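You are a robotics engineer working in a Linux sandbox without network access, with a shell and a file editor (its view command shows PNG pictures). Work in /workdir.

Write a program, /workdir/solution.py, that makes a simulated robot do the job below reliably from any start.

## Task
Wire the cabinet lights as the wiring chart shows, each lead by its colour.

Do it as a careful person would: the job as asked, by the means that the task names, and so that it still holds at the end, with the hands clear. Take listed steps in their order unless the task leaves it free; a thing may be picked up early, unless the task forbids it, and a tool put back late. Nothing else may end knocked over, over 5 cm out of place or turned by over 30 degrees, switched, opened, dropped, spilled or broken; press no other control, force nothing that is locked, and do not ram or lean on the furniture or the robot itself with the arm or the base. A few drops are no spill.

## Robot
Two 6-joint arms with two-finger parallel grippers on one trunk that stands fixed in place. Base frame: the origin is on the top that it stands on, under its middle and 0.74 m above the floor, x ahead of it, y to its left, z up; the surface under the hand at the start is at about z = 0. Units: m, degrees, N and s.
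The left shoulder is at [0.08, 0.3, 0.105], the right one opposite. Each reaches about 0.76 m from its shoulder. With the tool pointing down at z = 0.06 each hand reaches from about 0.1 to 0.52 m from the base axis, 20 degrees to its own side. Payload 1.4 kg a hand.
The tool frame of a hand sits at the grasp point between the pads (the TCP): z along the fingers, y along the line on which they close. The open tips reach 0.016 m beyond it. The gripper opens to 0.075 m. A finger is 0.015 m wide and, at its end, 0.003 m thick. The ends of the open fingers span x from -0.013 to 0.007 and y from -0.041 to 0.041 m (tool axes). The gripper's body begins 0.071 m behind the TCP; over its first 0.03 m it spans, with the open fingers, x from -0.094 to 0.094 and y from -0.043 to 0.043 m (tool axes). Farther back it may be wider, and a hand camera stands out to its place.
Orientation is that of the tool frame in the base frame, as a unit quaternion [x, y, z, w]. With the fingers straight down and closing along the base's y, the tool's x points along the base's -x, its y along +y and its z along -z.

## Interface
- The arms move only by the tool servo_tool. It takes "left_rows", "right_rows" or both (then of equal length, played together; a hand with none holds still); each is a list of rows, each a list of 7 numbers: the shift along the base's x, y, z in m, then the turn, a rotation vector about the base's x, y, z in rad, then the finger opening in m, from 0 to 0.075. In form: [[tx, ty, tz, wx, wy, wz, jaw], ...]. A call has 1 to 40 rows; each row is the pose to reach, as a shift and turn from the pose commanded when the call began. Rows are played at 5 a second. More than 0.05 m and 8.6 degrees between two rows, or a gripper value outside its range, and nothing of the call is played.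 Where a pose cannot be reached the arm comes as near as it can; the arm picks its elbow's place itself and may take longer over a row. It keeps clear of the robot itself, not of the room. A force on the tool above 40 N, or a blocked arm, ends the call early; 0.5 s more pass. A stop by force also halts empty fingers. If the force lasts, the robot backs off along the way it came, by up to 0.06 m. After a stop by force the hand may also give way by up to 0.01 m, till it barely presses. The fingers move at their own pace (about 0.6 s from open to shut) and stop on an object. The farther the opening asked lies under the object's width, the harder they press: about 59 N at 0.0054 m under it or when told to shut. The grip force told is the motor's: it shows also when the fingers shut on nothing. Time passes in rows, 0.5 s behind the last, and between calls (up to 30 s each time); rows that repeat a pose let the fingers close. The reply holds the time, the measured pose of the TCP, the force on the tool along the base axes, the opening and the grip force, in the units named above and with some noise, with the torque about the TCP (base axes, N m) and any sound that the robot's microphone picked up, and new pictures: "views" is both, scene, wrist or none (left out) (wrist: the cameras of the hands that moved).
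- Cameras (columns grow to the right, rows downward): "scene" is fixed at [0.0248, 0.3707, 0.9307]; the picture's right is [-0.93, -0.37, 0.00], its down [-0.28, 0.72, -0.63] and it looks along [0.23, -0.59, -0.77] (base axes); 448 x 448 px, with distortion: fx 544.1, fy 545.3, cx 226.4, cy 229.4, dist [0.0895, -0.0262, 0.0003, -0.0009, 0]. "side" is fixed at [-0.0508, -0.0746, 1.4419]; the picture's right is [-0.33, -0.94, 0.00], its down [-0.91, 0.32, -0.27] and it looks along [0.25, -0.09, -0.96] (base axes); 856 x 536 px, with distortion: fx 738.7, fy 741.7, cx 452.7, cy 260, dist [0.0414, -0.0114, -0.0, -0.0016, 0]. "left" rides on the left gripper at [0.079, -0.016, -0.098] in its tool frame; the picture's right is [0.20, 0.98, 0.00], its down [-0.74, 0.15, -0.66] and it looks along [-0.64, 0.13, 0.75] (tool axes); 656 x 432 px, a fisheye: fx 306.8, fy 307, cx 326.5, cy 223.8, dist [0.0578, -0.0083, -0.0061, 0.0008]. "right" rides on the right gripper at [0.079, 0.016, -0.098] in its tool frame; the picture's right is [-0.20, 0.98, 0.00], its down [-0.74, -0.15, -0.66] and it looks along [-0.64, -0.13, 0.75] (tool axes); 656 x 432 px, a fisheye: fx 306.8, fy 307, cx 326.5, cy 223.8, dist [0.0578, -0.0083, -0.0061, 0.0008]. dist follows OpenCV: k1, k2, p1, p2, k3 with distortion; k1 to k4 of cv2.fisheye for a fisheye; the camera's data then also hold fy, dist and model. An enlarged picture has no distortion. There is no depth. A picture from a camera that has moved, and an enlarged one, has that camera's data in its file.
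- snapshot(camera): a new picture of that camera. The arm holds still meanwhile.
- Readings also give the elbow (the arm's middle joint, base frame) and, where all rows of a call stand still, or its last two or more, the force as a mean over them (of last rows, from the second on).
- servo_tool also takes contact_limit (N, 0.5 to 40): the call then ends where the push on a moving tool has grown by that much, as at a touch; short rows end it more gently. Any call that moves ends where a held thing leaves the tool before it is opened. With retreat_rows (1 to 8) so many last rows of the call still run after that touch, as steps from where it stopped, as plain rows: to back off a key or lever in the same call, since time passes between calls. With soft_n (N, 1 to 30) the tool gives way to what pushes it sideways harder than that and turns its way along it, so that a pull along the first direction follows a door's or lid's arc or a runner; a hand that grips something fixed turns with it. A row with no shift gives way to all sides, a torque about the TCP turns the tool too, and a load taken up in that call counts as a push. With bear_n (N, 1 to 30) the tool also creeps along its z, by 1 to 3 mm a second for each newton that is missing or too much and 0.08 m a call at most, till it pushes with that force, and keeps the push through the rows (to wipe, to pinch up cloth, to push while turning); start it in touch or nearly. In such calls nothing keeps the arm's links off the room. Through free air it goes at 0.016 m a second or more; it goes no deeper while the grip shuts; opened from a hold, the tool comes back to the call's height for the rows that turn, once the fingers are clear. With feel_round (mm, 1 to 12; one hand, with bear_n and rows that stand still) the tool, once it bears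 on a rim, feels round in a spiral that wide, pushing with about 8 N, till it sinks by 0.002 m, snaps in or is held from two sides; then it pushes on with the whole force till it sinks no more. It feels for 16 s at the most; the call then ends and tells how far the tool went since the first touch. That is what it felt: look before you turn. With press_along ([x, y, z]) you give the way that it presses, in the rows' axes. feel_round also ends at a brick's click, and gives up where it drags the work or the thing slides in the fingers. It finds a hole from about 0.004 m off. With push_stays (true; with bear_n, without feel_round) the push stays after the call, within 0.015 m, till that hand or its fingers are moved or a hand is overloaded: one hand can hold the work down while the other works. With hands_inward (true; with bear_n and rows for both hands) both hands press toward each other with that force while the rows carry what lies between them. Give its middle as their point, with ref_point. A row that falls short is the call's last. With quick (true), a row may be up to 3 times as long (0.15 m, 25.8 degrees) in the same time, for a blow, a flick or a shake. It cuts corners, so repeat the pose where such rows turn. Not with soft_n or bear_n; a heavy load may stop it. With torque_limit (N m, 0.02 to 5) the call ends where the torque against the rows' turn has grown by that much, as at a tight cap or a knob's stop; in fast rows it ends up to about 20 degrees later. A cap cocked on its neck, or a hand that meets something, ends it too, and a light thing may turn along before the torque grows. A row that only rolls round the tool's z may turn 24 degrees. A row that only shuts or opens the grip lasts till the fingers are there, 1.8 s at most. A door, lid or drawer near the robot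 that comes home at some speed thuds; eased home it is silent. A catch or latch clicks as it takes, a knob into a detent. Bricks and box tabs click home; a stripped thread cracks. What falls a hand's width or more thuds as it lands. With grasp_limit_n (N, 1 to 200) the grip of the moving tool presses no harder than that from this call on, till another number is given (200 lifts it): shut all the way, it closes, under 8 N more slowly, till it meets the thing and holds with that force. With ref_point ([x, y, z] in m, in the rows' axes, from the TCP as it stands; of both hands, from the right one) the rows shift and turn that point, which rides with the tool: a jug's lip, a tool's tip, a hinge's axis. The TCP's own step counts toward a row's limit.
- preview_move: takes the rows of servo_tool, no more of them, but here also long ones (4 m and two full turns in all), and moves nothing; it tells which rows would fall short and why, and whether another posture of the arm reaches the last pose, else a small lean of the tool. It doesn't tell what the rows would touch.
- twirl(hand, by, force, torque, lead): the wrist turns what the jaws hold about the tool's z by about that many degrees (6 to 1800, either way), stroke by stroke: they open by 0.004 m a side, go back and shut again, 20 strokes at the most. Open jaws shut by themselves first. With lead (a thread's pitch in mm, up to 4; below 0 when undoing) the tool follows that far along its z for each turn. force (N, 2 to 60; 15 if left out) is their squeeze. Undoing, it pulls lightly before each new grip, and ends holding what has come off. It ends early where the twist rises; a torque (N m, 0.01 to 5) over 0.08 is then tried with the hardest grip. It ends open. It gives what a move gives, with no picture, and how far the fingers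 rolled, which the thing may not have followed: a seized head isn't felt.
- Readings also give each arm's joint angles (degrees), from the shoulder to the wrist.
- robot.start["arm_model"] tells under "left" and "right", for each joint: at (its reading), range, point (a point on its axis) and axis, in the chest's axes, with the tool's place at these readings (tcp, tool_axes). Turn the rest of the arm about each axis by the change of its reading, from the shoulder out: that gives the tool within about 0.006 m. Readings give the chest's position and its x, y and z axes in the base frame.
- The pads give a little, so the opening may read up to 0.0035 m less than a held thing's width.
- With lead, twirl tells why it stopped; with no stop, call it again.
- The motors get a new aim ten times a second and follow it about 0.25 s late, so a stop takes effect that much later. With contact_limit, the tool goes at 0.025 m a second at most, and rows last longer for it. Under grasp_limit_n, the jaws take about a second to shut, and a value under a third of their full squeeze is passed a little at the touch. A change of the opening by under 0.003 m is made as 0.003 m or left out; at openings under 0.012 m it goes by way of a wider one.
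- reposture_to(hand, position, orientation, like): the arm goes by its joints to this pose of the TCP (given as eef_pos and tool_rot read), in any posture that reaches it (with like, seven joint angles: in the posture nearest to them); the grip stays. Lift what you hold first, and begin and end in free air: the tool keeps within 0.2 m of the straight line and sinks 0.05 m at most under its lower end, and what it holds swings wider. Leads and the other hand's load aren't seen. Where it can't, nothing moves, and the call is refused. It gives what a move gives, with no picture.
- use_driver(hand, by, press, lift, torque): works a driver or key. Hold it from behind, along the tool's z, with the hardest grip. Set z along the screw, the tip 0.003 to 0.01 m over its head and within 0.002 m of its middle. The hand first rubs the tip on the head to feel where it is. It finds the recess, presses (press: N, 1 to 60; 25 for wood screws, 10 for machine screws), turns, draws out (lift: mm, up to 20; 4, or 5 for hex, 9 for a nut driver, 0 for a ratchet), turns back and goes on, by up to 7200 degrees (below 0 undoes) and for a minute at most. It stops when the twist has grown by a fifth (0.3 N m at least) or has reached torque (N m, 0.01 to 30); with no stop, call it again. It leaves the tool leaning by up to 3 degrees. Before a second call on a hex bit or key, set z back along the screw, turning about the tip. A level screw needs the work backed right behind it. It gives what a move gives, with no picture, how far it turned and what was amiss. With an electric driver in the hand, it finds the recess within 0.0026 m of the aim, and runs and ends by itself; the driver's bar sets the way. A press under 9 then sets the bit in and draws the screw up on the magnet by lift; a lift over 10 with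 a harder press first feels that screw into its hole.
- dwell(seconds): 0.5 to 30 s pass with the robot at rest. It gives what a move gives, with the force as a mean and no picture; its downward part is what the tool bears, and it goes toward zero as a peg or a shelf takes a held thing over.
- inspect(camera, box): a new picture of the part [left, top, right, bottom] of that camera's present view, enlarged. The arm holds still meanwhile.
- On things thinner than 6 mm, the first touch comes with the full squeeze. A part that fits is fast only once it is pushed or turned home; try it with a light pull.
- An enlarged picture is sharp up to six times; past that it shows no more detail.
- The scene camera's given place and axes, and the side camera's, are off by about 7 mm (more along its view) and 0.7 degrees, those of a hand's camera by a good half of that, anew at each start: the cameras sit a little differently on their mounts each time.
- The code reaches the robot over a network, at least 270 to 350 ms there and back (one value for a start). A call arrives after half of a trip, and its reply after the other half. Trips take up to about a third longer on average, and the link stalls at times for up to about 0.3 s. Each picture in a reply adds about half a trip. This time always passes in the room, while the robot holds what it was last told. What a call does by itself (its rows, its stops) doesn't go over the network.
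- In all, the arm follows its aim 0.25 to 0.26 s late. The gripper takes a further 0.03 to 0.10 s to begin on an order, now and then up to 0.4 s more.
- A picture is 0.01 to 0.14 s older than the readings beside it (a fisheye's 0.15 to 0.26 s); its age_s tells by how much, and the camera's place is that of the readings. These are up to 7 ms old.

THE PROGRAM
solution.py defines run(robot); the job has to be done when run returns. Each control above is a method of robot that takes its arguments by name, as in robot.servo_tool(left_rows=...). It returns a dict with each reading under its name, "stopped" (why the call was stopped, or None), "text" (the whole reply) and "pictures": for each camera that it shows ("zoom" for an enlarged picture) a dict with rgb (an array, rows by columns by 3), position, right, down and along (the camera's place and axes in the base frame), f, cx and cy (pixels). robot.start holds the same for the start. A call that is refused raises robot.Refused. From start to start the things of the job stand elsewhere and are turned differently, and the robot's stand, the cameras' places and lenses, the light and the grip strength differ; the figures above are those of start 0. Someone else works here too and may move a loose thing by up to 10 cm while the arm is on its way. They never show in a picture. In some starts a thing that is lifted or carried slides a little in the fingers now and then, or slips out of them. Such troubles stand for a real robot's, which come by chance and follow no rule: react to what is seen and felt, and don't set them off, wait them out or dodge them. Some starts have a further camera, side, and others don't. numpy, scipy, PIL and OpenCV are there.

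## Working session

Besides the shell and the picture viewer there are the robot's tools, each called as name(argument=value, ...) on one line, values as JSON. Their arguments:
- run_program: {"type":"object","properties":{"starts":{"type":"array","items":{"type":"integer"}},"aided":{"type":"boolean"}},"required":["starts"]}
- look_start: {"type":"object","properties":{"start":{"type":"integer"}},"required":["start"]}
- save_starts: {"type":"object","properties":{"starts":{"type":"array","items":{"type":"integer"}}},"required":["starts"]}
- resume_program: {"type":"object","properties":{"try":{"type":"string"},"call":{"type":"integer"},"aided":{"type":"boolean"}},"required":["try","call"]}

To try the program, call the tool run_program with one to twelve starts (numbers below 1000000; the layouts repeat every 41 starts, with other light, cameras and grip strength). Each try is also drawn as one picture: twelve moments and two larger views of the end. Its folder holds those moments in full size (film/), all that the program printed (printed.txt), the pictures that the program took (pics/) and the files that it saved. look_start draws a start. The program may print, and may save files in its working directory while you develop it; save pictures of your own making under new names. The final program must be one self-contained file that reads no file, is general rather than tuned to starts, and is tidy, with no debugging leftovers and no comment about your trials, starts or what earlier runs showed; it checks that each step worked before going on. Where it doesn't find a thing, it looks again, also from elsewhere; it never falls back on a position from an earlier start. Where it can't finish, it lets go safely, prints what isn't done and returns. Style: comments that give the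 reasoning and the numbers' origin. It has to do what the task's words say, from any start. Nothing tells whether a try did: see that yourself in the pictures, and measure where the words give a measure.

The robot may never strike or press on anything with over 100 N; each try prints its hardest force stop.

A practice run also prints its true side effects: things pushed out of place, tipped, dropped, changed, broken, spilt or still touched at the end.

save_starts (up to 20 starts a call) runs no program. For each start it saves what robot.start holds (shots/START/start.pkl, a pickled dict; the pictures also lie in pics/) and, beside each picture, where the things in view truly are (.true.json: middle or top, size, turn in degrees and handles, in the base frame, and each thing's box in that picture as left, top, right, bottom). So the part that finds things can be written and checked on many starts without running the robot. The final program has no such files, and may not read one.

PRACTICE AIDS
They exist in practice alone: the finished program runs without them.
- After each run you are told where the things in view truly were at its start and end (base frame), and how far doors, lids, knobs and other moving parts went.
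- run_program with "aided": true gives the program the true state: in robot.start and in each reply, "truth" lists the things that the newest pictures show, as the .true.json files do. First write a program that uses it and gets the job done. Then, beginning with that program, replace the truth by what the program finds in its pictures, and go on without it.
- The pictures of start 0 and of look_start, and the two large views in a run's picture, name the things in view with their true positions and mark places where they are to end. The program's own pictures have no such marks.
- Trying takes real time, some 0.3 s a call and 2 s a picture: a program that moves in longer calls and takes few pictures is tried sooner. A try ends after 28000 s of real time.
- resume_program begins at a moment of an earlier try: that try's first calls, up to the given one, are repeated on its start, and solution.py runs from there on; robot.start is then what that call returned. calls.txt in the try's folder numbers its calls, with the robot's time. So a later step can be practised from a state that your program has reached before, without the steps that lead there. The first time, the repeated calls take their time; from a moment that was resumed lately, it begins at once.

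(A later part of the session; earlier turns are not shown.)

run_program(starts=[0,5,7,14,9,40,6,10,18,34], aided=true)

```text
start 0: the program ran to its end; ended at 704 s after 395 calls; force stops 0; side effects: none; picture: runs/022_start0/film.png
truly, at the start (base frame, m): grey lead middle [0.257, -0.252, 0.003]; grey plug middle [0.336, -0.165, 0.006], turned -64.0 degrees; grey plug middle [0.363, -0.258, 0.006], turned -67.0 degrees; black lead middle [0.191, -0.036, 0.002]; black plug middle [0.253, 0.057, 0.006], turned -60.0 degrees; black plug middle [0.303, -0.029, 0.006], turned -60.0 degrees; white lead middle [0.162, -0.555, 0.002]; white plug middle [0.218, -0.458, 0.006], turned -56.0 degrees; white plug middle [0.273, -0.54, 0.006], turned -56.0 degrees; red lead middle [0.248, -0.353, 0.003]; red plug middle [0.35, -0.324, 0.006], turned -104.0 degrees; red plug middle [0.342, -0.425, 0.006], turned -106.0 degrees; wiring chart middle [0.649, -0.273, 0.133], turned -91.0 degrees; pine offcut middle [0.66, 0.18, 0.01], turned -92.0 degrees
truly, at the end (base frame, m): grey lead middle [0.328, 0.047, 0.015]; grey plug middle [0.427, 0.095, 0.03], turned -91.0 degrees; grey plug middle [0.427, -0.015, 0.031], turned -91.0 degrees; black lead middle [0.327, -0.144, 0.015]; black plug middle [0.426, -0.095, 0.03], turned -91.0 degrees; black plug middle [0.427, -0.194, 0.03], turned -91.0 degrees; white lead middle [0.327, -0.291, 0.015]; white plug middle [0.427, -0.246, 0.03], turned -90.0 degrees; white plug middle [0.427, -0.34, 0.03], turned -90.0 degrees; red lead middle [0.331, -0.537, 0.014]; red plug middle [0.427, -0.48, 0.03], turned -91.0 degrees; red plug middle [0.427, -0.615, 0.03], turned -90.0 degrees; wiring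 chart middle [0.649, -0.273, 0.133], turned -91.0 degrees; pine offcut middle [0.66, 0.18, 0.01], turned -92.0 degrees
done 8 calls 395 setbacks 1
real 1225 cpu 48

start 5: the program ran to its end; ended at 819 s after 462 calls; force stops 0; side effects: none; picture: runs/022_start5/film.png
truly, at the start (base frame, m): grey lead middle [0.26, 0.022, 0.003]; grey plug middle [0.319, 0.118, 0.006], turned -57.0 degrees; grey plug middle [0.372, 0.035, 0.007], turned -58.0 degrees; black lead middle [0.227, 0.268, 0.002]; black plug middle [0.276, 0.369, 0.006], turned -52.0 degrees; black plug middle [0.338, 0.291, 0.006], turned -52.0 degrees; white lead middle [0.288, -0.354, 0.002]; white plug middle [0.365, -0.272, 0.006], turned -70.0 degrees; white plug middle [0.4, -0.366, 0.006], turned -70.0 degrees; red lead middle [0.293, -0.036, 0.003]; red plug middle [0.404, -0.014, 0.006], turned -105.0 degrees; red plug middle [0.377, -0.111, 0.006], turned -106.0 degrees; pine offcut middle [0.665, -0.44, 0.01], turned -87.0 degrees; pine offcut middle [0.66, 0.48, 0.01], turned -92.0 degrees; wiring chart middle [0.653, 0.003, 0.133], turned -89.0 degrees
truly, at the end (base frame, m): grey lead middle [0.343, 0.301, 0.014]; grey plug middle [0.427, 0.394, 0.03], turned -88.0 degrees; grey plug middle [0.427, 0.285, 0.03], turned -89.0 degrees; black lead middle [0.329, 0.16, 0.014]; black plug middle [0.427, 0.205, 0.03], turned -90.0 degrees; black plug middle [0.427, 0.106, 0.03], turned -90.0 degrees; white lead middle [0.327, 0.006, 0.015]; white plug middle [0.427, 0.054, 0.03], turned -91.0 degrees; white plug middle [0.427, -0.04, 0.03], turned -90.0 degrees; red lead middle [0.333, -0.229, 0.016]; red plug middle [0.427, -0.18, 0.031], turned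 -92.0 degrees; red plug middle [0.427, -0.315, 0.03], turned -90.0 degrees; pine offcut middle [0.665, -0.44, 0.01], turned -87.0 degrees; pine offcut middle [0.66, 0.48, 0.01], turned -92.0 degrees
done 8 calls 462 setbacks 0
real 1515 cpu 61

start 7: the program ran to its end; ended at 808 s after 534 calls; force stops 1, the hardest at 42 N; side effects: none; picture: runs/022_start7/film.png
truly, at the start (base frame, m): grey lead middle [0.185, -0.231, 0.002]; grey plug middle [0.277, -0.167, 0.006], turned -81.0 degrees; grey plug middle [0.292, -0.266, 0.006], turned -82.0 degrees; black lead middle [0.246, 0.001, 0.002]; black plug middle [0.358, 0.007, 0.006], turned -113.0 degrees; black plug middle [0.319, -0.085, 0.006], turned -113.0 degrees; white lead middle [0.258, -0.561, 0.002]; white plug middle [0.335, -0.479, 0.006], turned -69.0 degrees; white plug middle [0.37, -0.572, 0.006], turned -69.0 degrees; red lead middle [0.203, -0.339, 0.002]; red plug middle [0.311, -0.305, 0.006], turned -100.0 degrees; red plug middle [0.293, -0.403, 0.006], turned -100.0 degrees; wiring chart middle [0.61, -0.286, 0.133], turned -89.0 degrees; pine offcut middle [0.61, 0.18, 0.01], turned -92.0 degrees
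truly, at the end (base frame, m): grey lead middle [0.277, 0.042, 0.014]; grey plug middle [0.376, 0.095, 0.029], turned -91.0 degrees; grey plug middle [0.377, -0.015, 0.03], turned -90.0 degrees; black lead middle [0.277, -0.148, 0.015]; black plug middle [0.376, -0.095, 0.031], turned -90.0 degrees; black plug middle [0.377, -0.194, 0.03], turned -90.0 degrees; white lead middle [0.276, -0.291, 0.014]; white plug middle [0.377, -0.246, 0.03], turned -90.0 degrees; white plug middle [0.375, -0.34, 0.03], turned -90.0 degrees; red lead middle [0.282, -0.537, 0.012]; red plug middle [0.376, -0.48, 0.03], turned -90.0 degrees; red plug middle [0.377, -0.615, 0.03], turned -90.0 degrees; wiring chart middle [0.61, -0.286, 0.133], turned -89.0 degrees; pine offcut middle [0.61, 0.18, 0.01], turned -92.0 degrees
done 8 calls 534 setbacks 2
real 1381 cpu 71

start 14: the program ran to its end; ended at 868 s after 514 calls; force stops 0; side effects: none; picture: runs/022_start14/film.png
truly, at the start (base frame, m): grey lead middle [0.313, -0.116, 0.003]; grey plug middle [0.416, -0.069, 0.006], turned -93.0 degrees; grey plug middle [0.411, -0.17, 0.006], turned -93.0 degrees; black lead middle [0.307, -0.063, 0.002]; black plug middle [0.403, -0.006, 0.006], turned -86.0 degrees; black plug middle [0.411, -0.105, 0.006], turned -86.0 degrees; white lead middle [0.287, -0.522, 0.002]; white plug middle [0.4, -0.528, 0.006], turned -120.0 degrees; white plug middle [0.351, -0.615, 0.006], turned -120.0 degrees; red lead middle [0.226, -0.424, 0.002]; red plug middle [0.275, -0.323, 0.006], turned -52.0 degrees; red plug middle [0.337, -0.402, 0.006], turned -52.0 degrees; wiring chart middle [0.656, -0.267, 0.133], turned -92.0 degrees; pine offcut middle [0.66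, 0.18, 0.01], turned -92.0 degrees
truly, at the end (base frame, m): grey lead middle [0.327, 0.041, 0.015]; grey plug middle [0.427, 0.095, 0.03], turned -90.0 degrees; grey plug middle [0.427, -0.015, 0.03], turned -91.0 degrees; black lead middle [0.327, -0.148, 0.015]; black plug middle [0.426, -0.094, 0.031], turned -92.0 degrees; black plug middle [0.427, -0.194, 0.03], turned -90.0 degrees; white lead middle [0.358, -0.339, 0.022]; white plug middle [0.427, -0.246, 0.03], turned -91.0 degrees; white plug middle [0.426, -0.34, 0.03], turned -81.0 degrees; red lead middle [0.329, -0.546, 0.015]; red plug middle [0.427, -0.48, 0.03], turned -90.0 degrees; red plug middle [0.427, -0.615, 0.03], turned -90.0 degrees; wiring chart middle [0.656, -0.267, 0.133], turned -92.0 degrees; pine offcut middle [0.66, 0.18, 0.01], turned -92.0 degrees
done 8 calls 514 setbacks 2
real 1530 cpu 60

start 9: the program ran to its end; ended at 1539 s after 1124 calls; force stops 0; side effects: lt grey lead a is still touched; picture: runs/022_start9/film.png
truly, at the start (base frame, m): grey lead middle [0.185, -0.033, 0.003]; grey plug middle [0.232, 0.07, 0.006], turned -50.0 degrees; grey plug middle [0.295, -0.007, 0.006], turned -50.0 degrees; black lead middle [0.171, 0.036, 0.002]; black plug middle [0.21, 0.141, 0.006], turned -47.0 degrees; black plug middle [0.278, 0.068, 0.006], turned -47.0 degrees; white lead middle [0.442, -0.366, 0.002]; white plug middle [0.443, -0.253, 0.006], turned -26.0 degrees; white plug middle [0.532, -0.298, 0.006], turned -27.0 degrees; red lead middle [0.302, -0.223, 0.002]; red plug middle [0.35, -0.121, 0.006], turned -52.0 degrees; red plug middle [0.412, -0.2, 0.006], turned -52.0 degrees; pine offcut middle [0.233, 0.488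, 0.01], turned -47.0 degrees; wiring chart middle [0.568, 0.147, 0.133], turned -48.0 degrees
truly, at the end (base frame, m): grey lead middle [0.087, 0.109, 0.019]; grey plug middle [0.048, 0.198, 0.064], turned -22.0 degrees; grey plug middle [0.206, 0.185, 0.03], turned -45.0 degrees; black lead middle [0.229, 0.021, 0.015]; black plug middle [0.263, 0.129, 0.03], turned -46.0 degrees; black plug middle [0.333, 0.058, 0.031], turned -43.0 degrees; white lead middle [0.332, -0.082, 0.014]; white plug middle [0.37, 0.022, 0.03], turned -45.0 degrees; white plug middle [0.436, -0.045, 0.03], turned -44.0 degrees; red lead middle [0.515, -0.262, 0.013]; red plug middle [0.535, -0.144, 0.03], turned -45.0 degrees; red plug middle [0.631, -0.239, 0.03], turned -45.0 degrees; pine offcut middle [0.233, 0.488, 0.01], turned -47.0 degrees; wiring chart middle [0.568, 0.147, 0.133], turned -48.0 degrees
done 7 calls 1124 setbacks 16
real 2470 cpu 213

start 40: the program ran to its end; ended at 814 s after 466 calls; force stops 0; side effects: none; picture: runs/022_start40/film.png
truly, at the start (base frame, m): grey lead middle [0.218, -0.055, 0.002]; grey plug middle [0.329, -0.012, 0.006], turned -93.0 degrees; grey plug middle [0.307, -0.111, 0.006], turned -89.0 degrees; black lead middle [0.162, -0.047, 0.003]; black plug middle [0.235, 0.037, 0.006], turned -67.0 degrees; black plug middle [0.275, -0.054, 0.006], turned -68.0 degrees; white lead middle [0.153, -0.493, 0.002]; white plug middle [0.226, -0.408, 0.006], turned -67.0 degrees; white plug middle [0.265, -0.5, 0.006], turned -67.0 degrees; red lead middle [0.251, -0.294, 0.002]; red plug middle [0.331, -0.216, 0.006], turned -72.0 degrees; red plug middle [0.362, -0.311, 0.006], turned -72.0 degrees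; wiring chart middle [0.627, -0.241, 0.133], turned -90.0 degrees; pine offcut middle [0.61, 0.23, 0.01], turned -92.0 degrees
truly, at the end (base frame, m): grey lead middle [0.278, 0.098, 0.016]; grey plug middle [0.376, 0.145, 0.031], turned -90.0 degrees; grey plug middle [0.377, 0.035, 0.03], turned -91.0 degrees; black lead middle [0.278, -0.074, 0.02]; black plug middle [0.377, -0.045, 0.03], turned -91.0 degrees; black plug middle [0.375, -0.143, 0.03], turned -92.0 degrees; white lead middle [0.276, -0.24, 0.015]; white plug middle [0.377, -0.196, 0.03], turned -90.0 degrees; white plug middle [0.375, -0.29, 0.031], turned -91.0 degrees; red lead middle [0.279, -0.499, 0.014]; red plug middle [0.377, -0.43, 0.03], turned -89.0 degrees; red plug middle [0.377, -0.565, 0.03], turned -90.0 degrees; wiring chart middle [0.627, -0.241, 0.133], turned -90.0 degrees; pine offcut middle [0.61, 0.23, 0.01], turned -92.0 degrees
done 8 calls 466 setbacks 1
real 1437 cpu 61

start 6: the program ran to its end; ended at 705 s after 433 calls; force stops 0; side effects: none; picture: runs/022_start6/film.png
truly, at the start (base frame, m): grey lead middle [0.282, 0.116, 0.002]; grey plug middle [0.391, 0.144, 0.006], turned -102.0 degrees; grey plug middle [0.371, 0.046, 0.006], turned -102.0 degrees; black lead middle [0.256, 0.305, 0.002]; black plug middle [0.368, 0.316, 0.006], turned -111.0 degrees; black plug middle [0.332, 0.222, 0.006], turned -111.0 degrees; white lead middle [0.259, -0.121, 0.003]; white plug middle [0.369, -0.096, 0.006], turned -103.0 degrees; white plug middle [0.346, -0.194, 0.006], turned -103.0 degrees; red lead middle [0.207, -0.04, 0.002]; red plug middle [0.315, -0.006, 0.006], turned -99.0 degrees; red plug middle [0.299, -0.106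, 0.006], turned -95.0 degrees; pine offcut middle [0.665, -0.44, 0.01], turned -87.0 degrees; pine offcut middle [0.66, 0.48, 0.01], turned -92.0 degrees; wiring chart middle [0.669, 0.017, 0.133], turned -90.0 degrees
truly, at the end (base frame, m): grey lead middle [0.327, 0.341, 0.014]; grey plug middle [0.427, 0.395, 0.03], turned -90.0 degrees; grey plug middle [0.427, 0.285, 0.03], turned -89.0 degrees; black lead middle [0.327, 0.153, 0.015]; black plug middle [0.427, 0.205, 0.03], turned -89.0 degrees; black plug middle [0.427, 0.106, 0.03], turned -90.0 degrees; white lead middle [0.379, -0.046, 0.02]; white plug middle [0.427, 0.054, 0.03], turned 91.0 degrees; white plug middle [0.426, -0.04, 0.031], turned -121.0 degrees; red lead middle [0.364, -0.196, 0.014]; red plug middle [0.426, -0.179, 0.03], turned -92.0 degrees; red plug middle [0.427, -0.314, 0.03], turned -92.0 degrees; pine offcut middle [0.665, -0.44, 0.01], turned -87.0 degrees; pine offcut middle [0.66, 0.48, 0.01], turned -92.0 degrees
done 8 calls 433 setbacks 1
real 1337 cpu 51

start 10: the program ran to its end; ended at 3 s after 4 calls; force stops 0; side effects: none; picture: runs/022_start10/film.png
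truly, at the start (base frame, m): grey lead middle [0.255, 0.075, 0.002]; grey plug middle [0.351, 0.134, 0.006], turned -85.0 degrees; grey plug middle [0.36, 0.035, 0.006], turned -85.0 degrees; black lead middle [0.222, 0.268, 0.002]; black plug middle [0.307, 0.342, 0.006], turned -75.0 degrees; black plug middle [0.332, 0.246, 0.006], turned -75.0 degrees; white lead middle [0.201, -0.139, 0.002]; white plug middle [0.31, -0.111, 0.006], turned -102.0 degrees; white plug middle [0.289, -0.209, 0.006], turned -102.0 degrees; red lead middle [0.282, -0.094, 0.003]; red plug middle [0.392, -0.075, 0.006], turned -106.0 degrees; red plug middle [0.364, -0.172, 0.006], turned -106.0 degrees; pine offcut middle [0.665, -0.44, 0.01], turned -87.0 degrees; pine offcut middle [0.66, 0.48, 0.01], turned -92.0 degrees; wiring chart middle [0.654, 0.035, 0.133], turned -86.0 degrees
truly, at the end (base frame, m): grey lead middle [0.255, 0.075, 0.002]; grey plug middle [0.351, 0.134, 0.006], turned -85.0 degrees; grey plug middle [0.36, 0.035, 0.006], turned -85.0 degrees; black lead middle [0.222, 0.268, 0.002]; black plug middle [0.307, 0.342, 0.006], turned -75.0 degrees; black plug middle [0.332, 0.246, 0.006], turned -75.0 degrees; white lead middle [0.201, -0.139, 0.002]; white plug middle [0.31, -0.111, 0.006], turned -102.0 degrees; white plug middle [0.289, -0.209, 0.006], turned -102.0 degrees; red lead middle [0.282, -0.094, 0.003]; red plug middle [0.392, -0.075, 0.006], turned -106.0 degrees; red plug middle [0.364, -0.172, 0.006], turned -106.0 degrees; pine offcut middle [0.665, -0.44, 0.01], turned -87.0 degrees; pine offcut middle [0.66, 0.48, 0.01], turned -92.0 degrees; wiring chart middle [0.654, 0.035, 0.133], turned -86.0 degrees
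done 0 calls 0 setbacks 2
real 2 cpu 2

start 18: the program ran to its end; ended at 996 s after 507 calls; force stops 0; side effects: none; picture: runs/022_start18/film.png
truly, at the start (base frame, m): grey lead middle [0.233, 0.07, 0.002]; grey plug middle [0.324, 0.137, 0.006], turned -80.0 degrees; grey plug middle [0.341, 0.038, 0.006], turned -80.0 degrees; black lead middle [0.176, 0.248, 0.002]; black plug middle [0.262, 0.321, 0.006], turned -76.0 degrees; black plug middle [0.286, 0.224, 0.006], turned -76.0 degrees; white lead middle [0.182, -0.296, 0.002]; white plug middle [0.284, -0.248, 0.006], turned -91.0 degrees; white plug middle [0.283, -0.348, 0.006], turned -91.0 degrees; red lead middle [0.305, 0.035, 0.003]; red plug middle [0.415, 0.057, 0.006], turned -105.0 degrees; red plug middle [0.389, -0.04, 0.006], turned -105.0 degrees; pine offcut middle [0.665, -0.44, 0.01], turned -87.0 degrees; pine offcut middle [0.66, 0.48, 0.01], turned -92.0 degrees; wiring chart middle [0.647, 0.01, 0.133], turned -90.0 degrees
truly, at the end (base frame, m): grey lead middle [0.329, 0.328, 0.013]; grey plug middle [0.427, 0.395, 0.03], turned -90.0 degrees; grey plug middle [0.426, 0.285, 0.03], turned -90.0 degrees; black lead middle [0.327, 0.149, 0.019]; black plug middle [0.427, 0.205, 0.03], turned -90.0 degrees; black plug middle [0.426, 0.106, 0.03], turned -90.0 degrees; white lead middle [0.327, 0.009, 0.015]; white plug middle [0.427, 0.054, 0.03], turned -90.0 degrees; white plug middle [0.427, -0.04, 0.03], turned -91.0 degrees; red lead middle [0.322, 0.224, 0.011]; red plug middle [0.264, 0.155, 0.006], turned -72.0 degrees; red plug middle [0.28, 0.197, 0.009], turned -132.0 degrees; pine offcut middle [0.665, -0.44, 0.01], turned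 -87.0 degrees; pine offcut middle [0.66, 0.48, 0.01], turned -92.0 degrees
done 6 calls 507 setbacks 2
real 2549 cpu 149

start 34: the program ran to its end; ended at 182 s after 119 calls; force stops 0; side effects: none; picture: runs/022_start34/film.png
truly, at the start (base frame, m): grey lead middle [0.203, -0.247, 0.002]; grey plug middle [0.257, -0.147, 0.006], turned -55.0 degrees; grey plug middle [0.315, -0.228, 0.006], turned -55.0 degrees; black lead middle [0.23, 0.037, 0.002]; black plug middle [0.32, 0.105, 0.006], turned -79.0 degrees; black plug middle [0.339, 0.007, 0.006], turned -79.0 degrees; white lead middle [0.231, -0.529, 0.002]; white plug middle [0.339, -0.498, 0.006], turned -100.0 degrees; white plug middle [0.322, -0.597, 0.006], turned -100.0 degrees; red lead middle [0.169, -0.357, 0.002]; red plug middle [0.275, -0.317, 0.006], turned -90.0 degrees; red plug middle [0.264, -0.416, 0.006], turned -97.0 degrees; pine offcut middle [0.61, 0.18, 0.01], turned -92.0 degrees
truly, at the end (base frame, m): grey lead middle [0.203, -0.247, 0.002]; grey plug middle [0.257, -0.147, 0.006], turned -55.0 degrees; grey plug middle [0.315, -0.228, 0.006], turned -55.0 degrees; black lead middle [0.23, 0.037, 0.002]; black plug middle [0.32, 0.105, 0.006], turned -79.0 degrees; black plug middle [0.339, 0.007, 0.006], turned -79.0 degrees; white lead middle [0.231, -0.529, 0.002]; white plug middle [0.339, -0.498, 0.006], turned -100.0 degrees; white plug middle [0.322, -0.597, 0.006], turned -100.0 degrees; red lead middle [0.169, -0.357, 0.002]; red plug middle [0.275, -0.317, 0.006], turned -90.0 degrees; red plug middle [0.264, -0.416, 0.006], turned -97.0 degrees; wiring chart middle [0.618, -0.272, 0.133], turned -94.0 degrees; pine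 offcut middle [0.61, 0.18, 0.01], turned -92.0 degrees
done 0 calls 119 setbacks 2
real 248 cpu 12
```

```bash
cd /workdir && ls parts dev | head -150 && wc -l parts/*.py && ls runs | tail -12
```

```text
dev:
G.pkl
G2.pkl
S.py
ba.py
ba2.py
ba3.py
build.sh
cache
cache_views.py
cam.py
data.py
dbg.py
e1.py
e10.py
e2.py
e3.py
e4.py
e5.py
e6.py
e7.py
e8.py
e9.py
edit1.py
edit2.py
ev.sh
full.py
kin.py
lib0.py
m.png
m2.png
mont.py
names.py
nudges.pkl
parts_019
parts_020
parts_021
pre.py
rails.pkl
show.py
sub.py
t1.py
t10.py
t11.py
t12.py
t13.py
t14.py
t15.py
t16.py
t17.py
t18.py
t19.py
t2.py
t20.py
t21.py
t22.py
t23.py
t24.py
t25.py
t26.py
t27.py
t3.py
t30.py
t31.py
t32.py
t33.py
t34.py
t35.py
t36.py
t37.py
t38.py
t39.py
t4.py
t40.py
t41.py
t42.py
t43.py
t44.py
t45.py
t46.py
t47.py
t5.py
t6.py
t7.py
t8.py
t9.py
truth.py
x.pkl

parts:
p0_head.py
p1_geom.py
p2a_calib.py
p2b_fit.py
p3_rail.py
p4_plug.py
p5_chart.py
p6_arm.py
p7_grip.py
p8_bench.py
p9_job.py
    15 parts/p0_head.py
   141 parts/p1_geom.py
   175 parts/p2a_calib.py
    82 parts/p2b_fit.py
   129 parts/p3_rail.py
   252 parts/p4_plug.py
    37 parts/p5_chart.py
   243 parts/p6_arm.py
    66 parts/p7_grip.py
   250 parts/p8_bench.py
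   533 parts/p9_job.py
  1923 total
021_start5
021_start7
022_start0
022_start10
022_start14
022_start18
022_start34
022_start40
022_start5
022_start6
022_start7
022_start9
```

```bash
cd /workdir && cat parts/p0*.py parts/p1*.py parts/p2a*.py
```

```text
"""Wire the cabinet lights: plug each lead into the sockets that the chart gives."""
from collections import Counter, namedtuple
from contextlib import contextmanager, suppress
from itertools import islice, product

import cv2
import numpy as np
from scipy.ndimage import map_coordinates, minimum_filter1d, uniform_filter1d
from scipy.spatial.transform import Rotation

MM = 0.001
DEG = np.pi / 180
X, Y, Z = np.eye(3)
HANDS = ("left", "right")


# ---------------------------------------------------------------------------
# Poses and cameras
# ---------------------------------------------------------------------------

def rot(vector):
    return cv2.Rodrigues(np.asarray(vector, float))[0]


def rotvec(matrix):
    return Rotation.from_matrix(matrix).as_rotvec()


def unit(v):
    return v / np.maximum(np.linalg.norm(v, axis=-1, keepdims=True), 1e-12)


def dot(a, b):
    return (a * b).sum(-1)


def wrap(angle):
    return (angle + np.pi) % (2 * np.pi) - np.pi


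def filled(corners, count):
    """So many points on the line from each of these corners to each other one."""
    share = np.linspace(0, 1, count)[:, None, None, None]
    return (corners[:, None] * share + corners[None] * (1 - share)).reshape(-1, 3)


class Pose:
    """A place t and axes R (as columns)."""

    def __init__(self, t, R):
        self.t, self.R = np.asarray(t, float), np.asarray(R, float)

    def __matmul__(self, other):
        return Pose(self.t + self.R @ other.t, self.R @ other.R)

    def __call__(self, points):
        return np.asarray(points, float) @ self.R.T + self.t

    def inverse(self):
        return Pose(-self.R.T @ self.t, self.R.T)

    def moved(self, step, pivot=None):
        """Shifted by step[:3] and turned by step[3:] about the pivot."""
        pivot = self.t if pivot is None else pivot
        turn = rot(step[3:])
        return Pose(pivot + turn @ (self.t - pivot) + step[:3], turn @ self.R)

    def shifted(self, shift):
        return Pose(self.t + shift, self.R)

    def step_to(self, other):
        return np.r_[other.t - self.t, rotvec(other.R @ self.R.T)]


def tool_axes(heading, lean):
    """Fingers down, leaning forward by lean, with the hand's camera looking along heading."""
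    return rot(Z * heading) @ rot(-Y * lean) @ np.diag([-1.0, 1.0, -1.0])


def heading_of(pose):
    """Where a hand or a plug faces: at right angles to its y axis."""
    return np.arctan2(-pose.R[0, 1], pose.R[1, 1])


class Picture:
    """A picture with its lens. pose starts as the camera's read place in the base frame."""

    def __init__(self, data):
        self.rgb = data["rgb"]
        axes = np.array([data["right"], data["down"], data["along"]], float).T
        self.pose = Pose(data["position"], Rotation.from_matrix(axes).as_matrix())
        self.f = np.array([data["f"], data.get("fy", data["f"])], float)
        self.centre = np.array([data["cx"], data["cy"]], float)
        self.fisheye = data.get("model") == "fisheye"
        self.dist = np.array(data["dist"], float) if self.fisheye else None
        # Logarithms make edges independent of exposure; blue against red tells the mat from all else.
        log = np.log(cv2.GaussianBlur(self.rgb.astype(np.float32), (0, 0), 0.7) + 12)
        self.light, self.blue = log.mean(2), log[..., 2] - log[..., 0]
        self.usable = np.zeros(self.rgb.shape[:2], np.uint8)
        self.usable[4:-4, 4:-4] = 1
        if self.fisheye:  # its image circle ends 1.14 f from the middle
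            v, u = np.indices(self.usable.shape)
            self.usable[np.hypot(u - self.centre[0], v - self.centre[1]) > 1.11 * self.f[0]] = 0

    def _bend(self, angle):
        k, a2 = self.dist, angle * angle
        return 1 + a2 * (k[0] + a2 * (k[1] + a2 * (k[2] + a2 * k[3])))

    def project(self, points):
        p = (np.asarray(points, float) - self.pose.t) @ self.pose.R
        if self.fisheye:
            r = np.hypot(p[..., 0], p[..., 1]) + 1e-12
            angle = np.minimum(np.arctan2(r, p[..., 2]), 1.5)
            return p[..., :2] * (angle * self._bend(angle) / r)[..., None] * self.f + self.centre
        return p[..., :2] / np.maximum(p[..., 2:], 1e-3) * self.f + self.centre

    def sees(self, pixels):
        return sample(self.usable, pixels, order=0) > 0

    def blank_out(self, corners, margin):
        """Marks the convex solid with these corners as unusable, and margin (rad) round it."""
        hull = cv2.convexHull(np.clip(self.project(filled(corners, 5)), -4000, 4000).astype(np.int32))
        cv2.fillConvexPoly(self.usable, hull, 0)
        cv2.polylines(self.usable, [hull], True, 0, int(2 * margin * self.f[0]) + 1)


def sample(image, pixels, order=1):
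    return map_coordinates(image, [pixels[..., 1], pixels[..., 0]], order=order, mode="constant")


def normals(picture, points, along, outward):
    """Pixels of outline points, and there the unit directions along and out of the outline."""
    pixels = picture.project(points)
    tangent = unit(picture.project(points + 1e-4 * along) - pixels)
    normal = tangent[..., ::-1] * [1, -1]
    side = np.sign(dot(picture.project(points + 1e-4 * outward) - pixels, normal))
    return pixels, tangent, normal * side[..., None]


def slopes(image, pixels, tangent, normal, offsets):
    """The image's rise over 1.5 px across an outline, at these offsets from it."""
    across = np.r_[offsets[0] - 0.75 + 0.5 * np.arange(len(offsets) + 3)]
    line = pixels[:, None] + across[None, :, None] * normal[:, None]
    profile = sum(sample(image, line + k * tangent[:, None]) for k in (-1, 0, 1)) / 3
    return profile[:, 3:] - profile[:, :-3]


def peaks(response, offsets):
    """Per row, the offset and the height of the highest true peak."""
    inner = response[:, 1:-1]
    inner = np.where((inner >= response[:, :-2]) & (inner >= response[:, 2:]), inner, 0)
    row, column = np.arange(len(response)), inner.argmax(1) + 1
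    before, height, after = (response[row, column + k] for k in (-1, 0, 1))
    shift = 0.25 * (before - after) / np.minimum(before - 2 * height + after, -1e-9)
    return offsets[column] + np.clip(shift, -0.25, 0.25), inner.max(1)


# ---------------------------------------------------------------------------
# The arms, and where they truly are
# ---------------------------------------------------------------------------

class Chain:
    """One arm's kinematics, from robot.start["arm_model"], in the base frame."""

    JOINTS = [0, 1, 3, 4, 5, 6]  # the third of the seven listed joints is fixed

    def __init__(self, start, hand):
        model = start["arm_model"][hand]
        chest = Pose(start["chest position"], np.array(start["chest axes"]).T)
        self.rest = np.array(model["at"])[self.JOINTS] * DEG
        self.low, self.high = np.array(model["range"])[self.JOINTS].T * DEG
        self.points = chest(np.array(model["point"])[self.JOINTS])
        self.axes = unit(np.array(model["axis"])[self.JOINTS] @ chest.R.T)
        self.tool = chest @ Pose(model["tcp"], Rotation.from_matrix(np.array(model["tool_axes"]).T).as_matrix())

    def forward(self, angles):
        """The tool's pose, the joints' places, and the tool's shift and turn per joint angle."""
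        link, points, axes = Pose(np.zeros(3), np.eye(3)), [], []
        for point, axis, turn in zip(self.points, self.axes, angles - self.rest):
            points.append(link(point))
            axes.append(link.R @ axis)
            R = rot(axis * turn)
            link = link @ Pose(point - R @ point, R)
        tool, points, axes = link @ self.tool, np.array(points), np.array(axes)
        return tool, points, np.r_[np.cross(axes, tool.t - points).T, axes.T]

    def solve(self, pose, angles=None, spare=0.0):
        """Joint angles for a pose, that far from their stops, and whether they reach it."""
        angles = self.rest if angles is None else angles
        weight = np.array([1, 1, 1, 0.2, 0.2, 0.2])  # a radian counts as a hand's length
        for _ in range(40):
            tool, _, jacobian = self.forward(angles)
            miss, jacobian = weight * tool.step_to(pose), weight[:, None] * jacobian
            if np.linalg.norm(miss) < 0.3 * MM:
                return angles, True
            step = np.linalg.solve(jacobian.T @ jacobian + 1e-4 * np.eye(6), jacobian.T @ miss)
            angles = np.clip(angles + step * min(1, 0.4 / np.abs(step).max()), self.low + spare, self.high - spare)
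        return angles, False

    def weight_torques(self, tool, points, jacobian):
        """Rough gravity torques; the links are taken as about a kilogram each."""
        middles = (points[1] + points[2]) / 2, (points[2] + points[3]) / 2, (points[5] + tool.t) / 2
        torques = np.zeros(6)
        for last, middle in zip((2, 3, 6), middles):
            torques[:last] += dot(jacobian[3:, :last].T, np.cross(middle - points[:last], -11 * Z))
        return torques


class Calibration:
    """A Kalman filter that turns motor readings into true poses in the rail's frame.

    Its state is the rail's place (x, y, turn) and, for each arm, six joint offsets, six
    joint sags per N m, and the shift and turn of the camera on its mount.
    """

    SPREAD = np.r_[[2 * DEG] * 6, [0.1 * DEG] * 3, [0.8 * DEG] * 3, [3.5 * MM] * 3, [0.4 * DEG] * 3]
    # What no such model foretells, the play of the joints: the scatter of its residuals on the rail.
    PLAY = np.array([0.7 * MM] * 3 + [0.3 * DEG] * 3)

    def __init__(self, start):
        self.chains = {hand: Chain(start, hand) for hand in HANDS}
        self.part = {hand: slice(3 + 18 * i, 21 + 18 * i) for i, hand in enumerate(HANDS)}
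        self.mounts = {hand: read_pose(start, hand).inverse() @ Picture(start["pictures"][hand]).pose
                       for hand in HANDS}
        self.state = np.zeros(39)
        self.spread = np.diag(np.r_[20 * MM, 20 * MM, 3 * DEG, self.SPREAD, self.SPREAD] ** 2)

    def rail(self):
        """The rail's frame in the base frame."""
        return Pose([*self.state[:2], 0], rot(Z * self.state[2]))

    def mount(self, hand):
        """The camera in the tool's frame."""
        return self.mounts[hand].moved(self.state[self.part[hand]][12:])

    def true_pose(self, hand, read, angles):
        """The tool in the rail's frame, and how its camera moves with the filter's state."""
        chain, errors = self.chains[hand], self.state[self.part[hand]]
        ideal, points, jacobian = chain.forward(angles)
        torques = chain.weight_torques(ideal, points, jacobian)
        bent = chain.forward(angles + errors[:6] + errors[6:12] * torques)[0]
        to_rail = self.rail().inverse()
        tool = to_rail @ read.moved(ideal.step_to(bent))

        joints = np.r_[to_rail.R @ jacobian[:3], to_rail.R @ jacobian[3:]]
        lever = -tool.R @ self.mounts[hand].t
        mount = np.block([[tool.R, np.cross(tool.R.T, lever).T], [np.zeros((3, 3)), tool.R]])
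        effect = np.zeros((6, 39))
        effect[:3, :2] = -to_rail.R[:, :2]
        effect[:, 2] = np.r_[-np.cross(Z, tool.t), -Z]
        effect[:, self.part[hand]] = np.c_[joints, joints * torques, mount]
        return tool, effect

    def reading_for(self, hand, target, angles=None):
        """The reading that puts the tool truly at target, its joint angles, and whether it is in reach."""
        rail = self.rail()
        read = goal = rail @ target
        for _ in range(2):
            angles, reached = self.chains[hand].solve(read, angles)
            read = read.moved((rail @ self.true_pose(hand, read, angles)[0]).step_to(goal))
        return read, angles, reached

    def learn(self, effect, prior, found, posterior):
        """Takes in that a quantity with this prior spread turned out to be found +- posterior."""
        gain = self.spread @ effect.T @ np.linalg.inv(prior)
        self.state = self.state + gain @ found
        self.spread = self.spread - gain @ (prior - posterior) @ gain.T

    def learn_fingertips(self, hand, picture, opening):
        """Corrects the camera's place on the hand by where the two fingertips show."""
        picture.pose = self.mount(hand)
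        tips = np.array([FINGER_TIP + side * Y * (opening / 2 + FINGER_END) for side in (-1, 1)])
        found = [find_fingertip(picture, tip) for tip in tips]
        if any(pixel is None for pixel in found):
            return False
        expected = picture.project(tips)
        effect = np.zeros((4, 39))
        for k in range(6):
            picture.pose = self.mount(hand).moved(1e-4 * np.eye(6)[k])
            effect[:, self.part[hand].start + 12 + k] = (picture.project(tips) - expected).ravel() / 1e-4
        noise = (0.002 * picture.f[0]) ** 2 * np.eye(4)  # 0.3 mm at the tips
        known = effect @ self.spread @ effect.T
        miss = (np.array(found) - expected).ravel()
        if miss @ np.linalg.solve(known + noise, miss) > 30:
            return False
        self.learn(effect, known + noise, miss, np.zeros((4, 4)))
        return True


def read_pose(reply, hand):
    return Pose(reply[hand + "_eef_pos"], Rotation.from_quat(reply[hand + "_tool_rot"]).as_matrix())


# The finger, in the tool's frame, as its own camera and the other hand's show it. The near corner
# of its tip is the point that stands out in a picture; its far edge slopes away at 42 degrees.
FINGER_TIP = np.array([7, 0, 16]) * MM
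FINGER_END = 2.2 * MM  # from the pad's face to the middle of the rounded end
FINGER_PARTS = [np.array(corners) * MM for corners in (
    [(7, 0, 16), (7, 3.3, 16), (-6, 0, 16), (-6, 3.3, 16), (7, 0, -6), (7, 6.5, -6), (-26, 0, -6)],
    [(7, 0, -6), (7, 6.5, -6), (-26, 0, -6), (7, 0, -75), (7, 26, -50), (7, 26, -75), (-68, 0, -50)])]
PALM = np.array([(x, y, z) for x in (8, 20) for y in (-48, 48) for z in (-64, -125)]) * MM


def find_fingertip(picture, tip):
    """The outermost pixel of the dark finger near where its tip is expected, against a lighter ground."""
    pixel = picture.project(tip)
    outward = unit(picture.project(tip + MM * Z) - pixel)
    reach = 0.09 * picture.f[0]  # 12 mm at the tips: over three times the mount's error
    v, u = np.indices(picture.light.shape)
    near = np.hypot(u - pixel[0], v - pixel[1]) < reach
    finger, ground = np.percentile(picture.light[near], [4, 70])
    if ground < finger + 0.35:
        return None
    dark = (near & (picture.light < (finger + ground) / 2)
            & (picture.blue < np.percentile(picture.blue[near], 70) - 0.1))
    count, labels, stats, _ = cv2.connectedComponentsWithStats(dark.astype(np.uint8))
    if count < 2:
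        return None
    pixels = np.argwhere(labels == 1 + stats[1:, cv2.CC_STAT_AREA].argmax())[:, ::-1]
    height = pixels @ outward
    cap = pixels[height > height.max() - 0.002 * picture.f[0] - 0.5].mean(0)
    cap = cap + outward * (height.max() - cap @ outward)
    return cap if np.linalg.norm(cap - pixel) < 0.85 * reach else None


def blank_out_hand(picture, tool, opening, margin):
    for side in (-1, 1):
        for part in FINGER_PARTS:
            picture.blank_out(tool((part + Y * opening / 2) * [1, side, 1]), margin)
    picture.blank_out(tool(PALM), margin)
```

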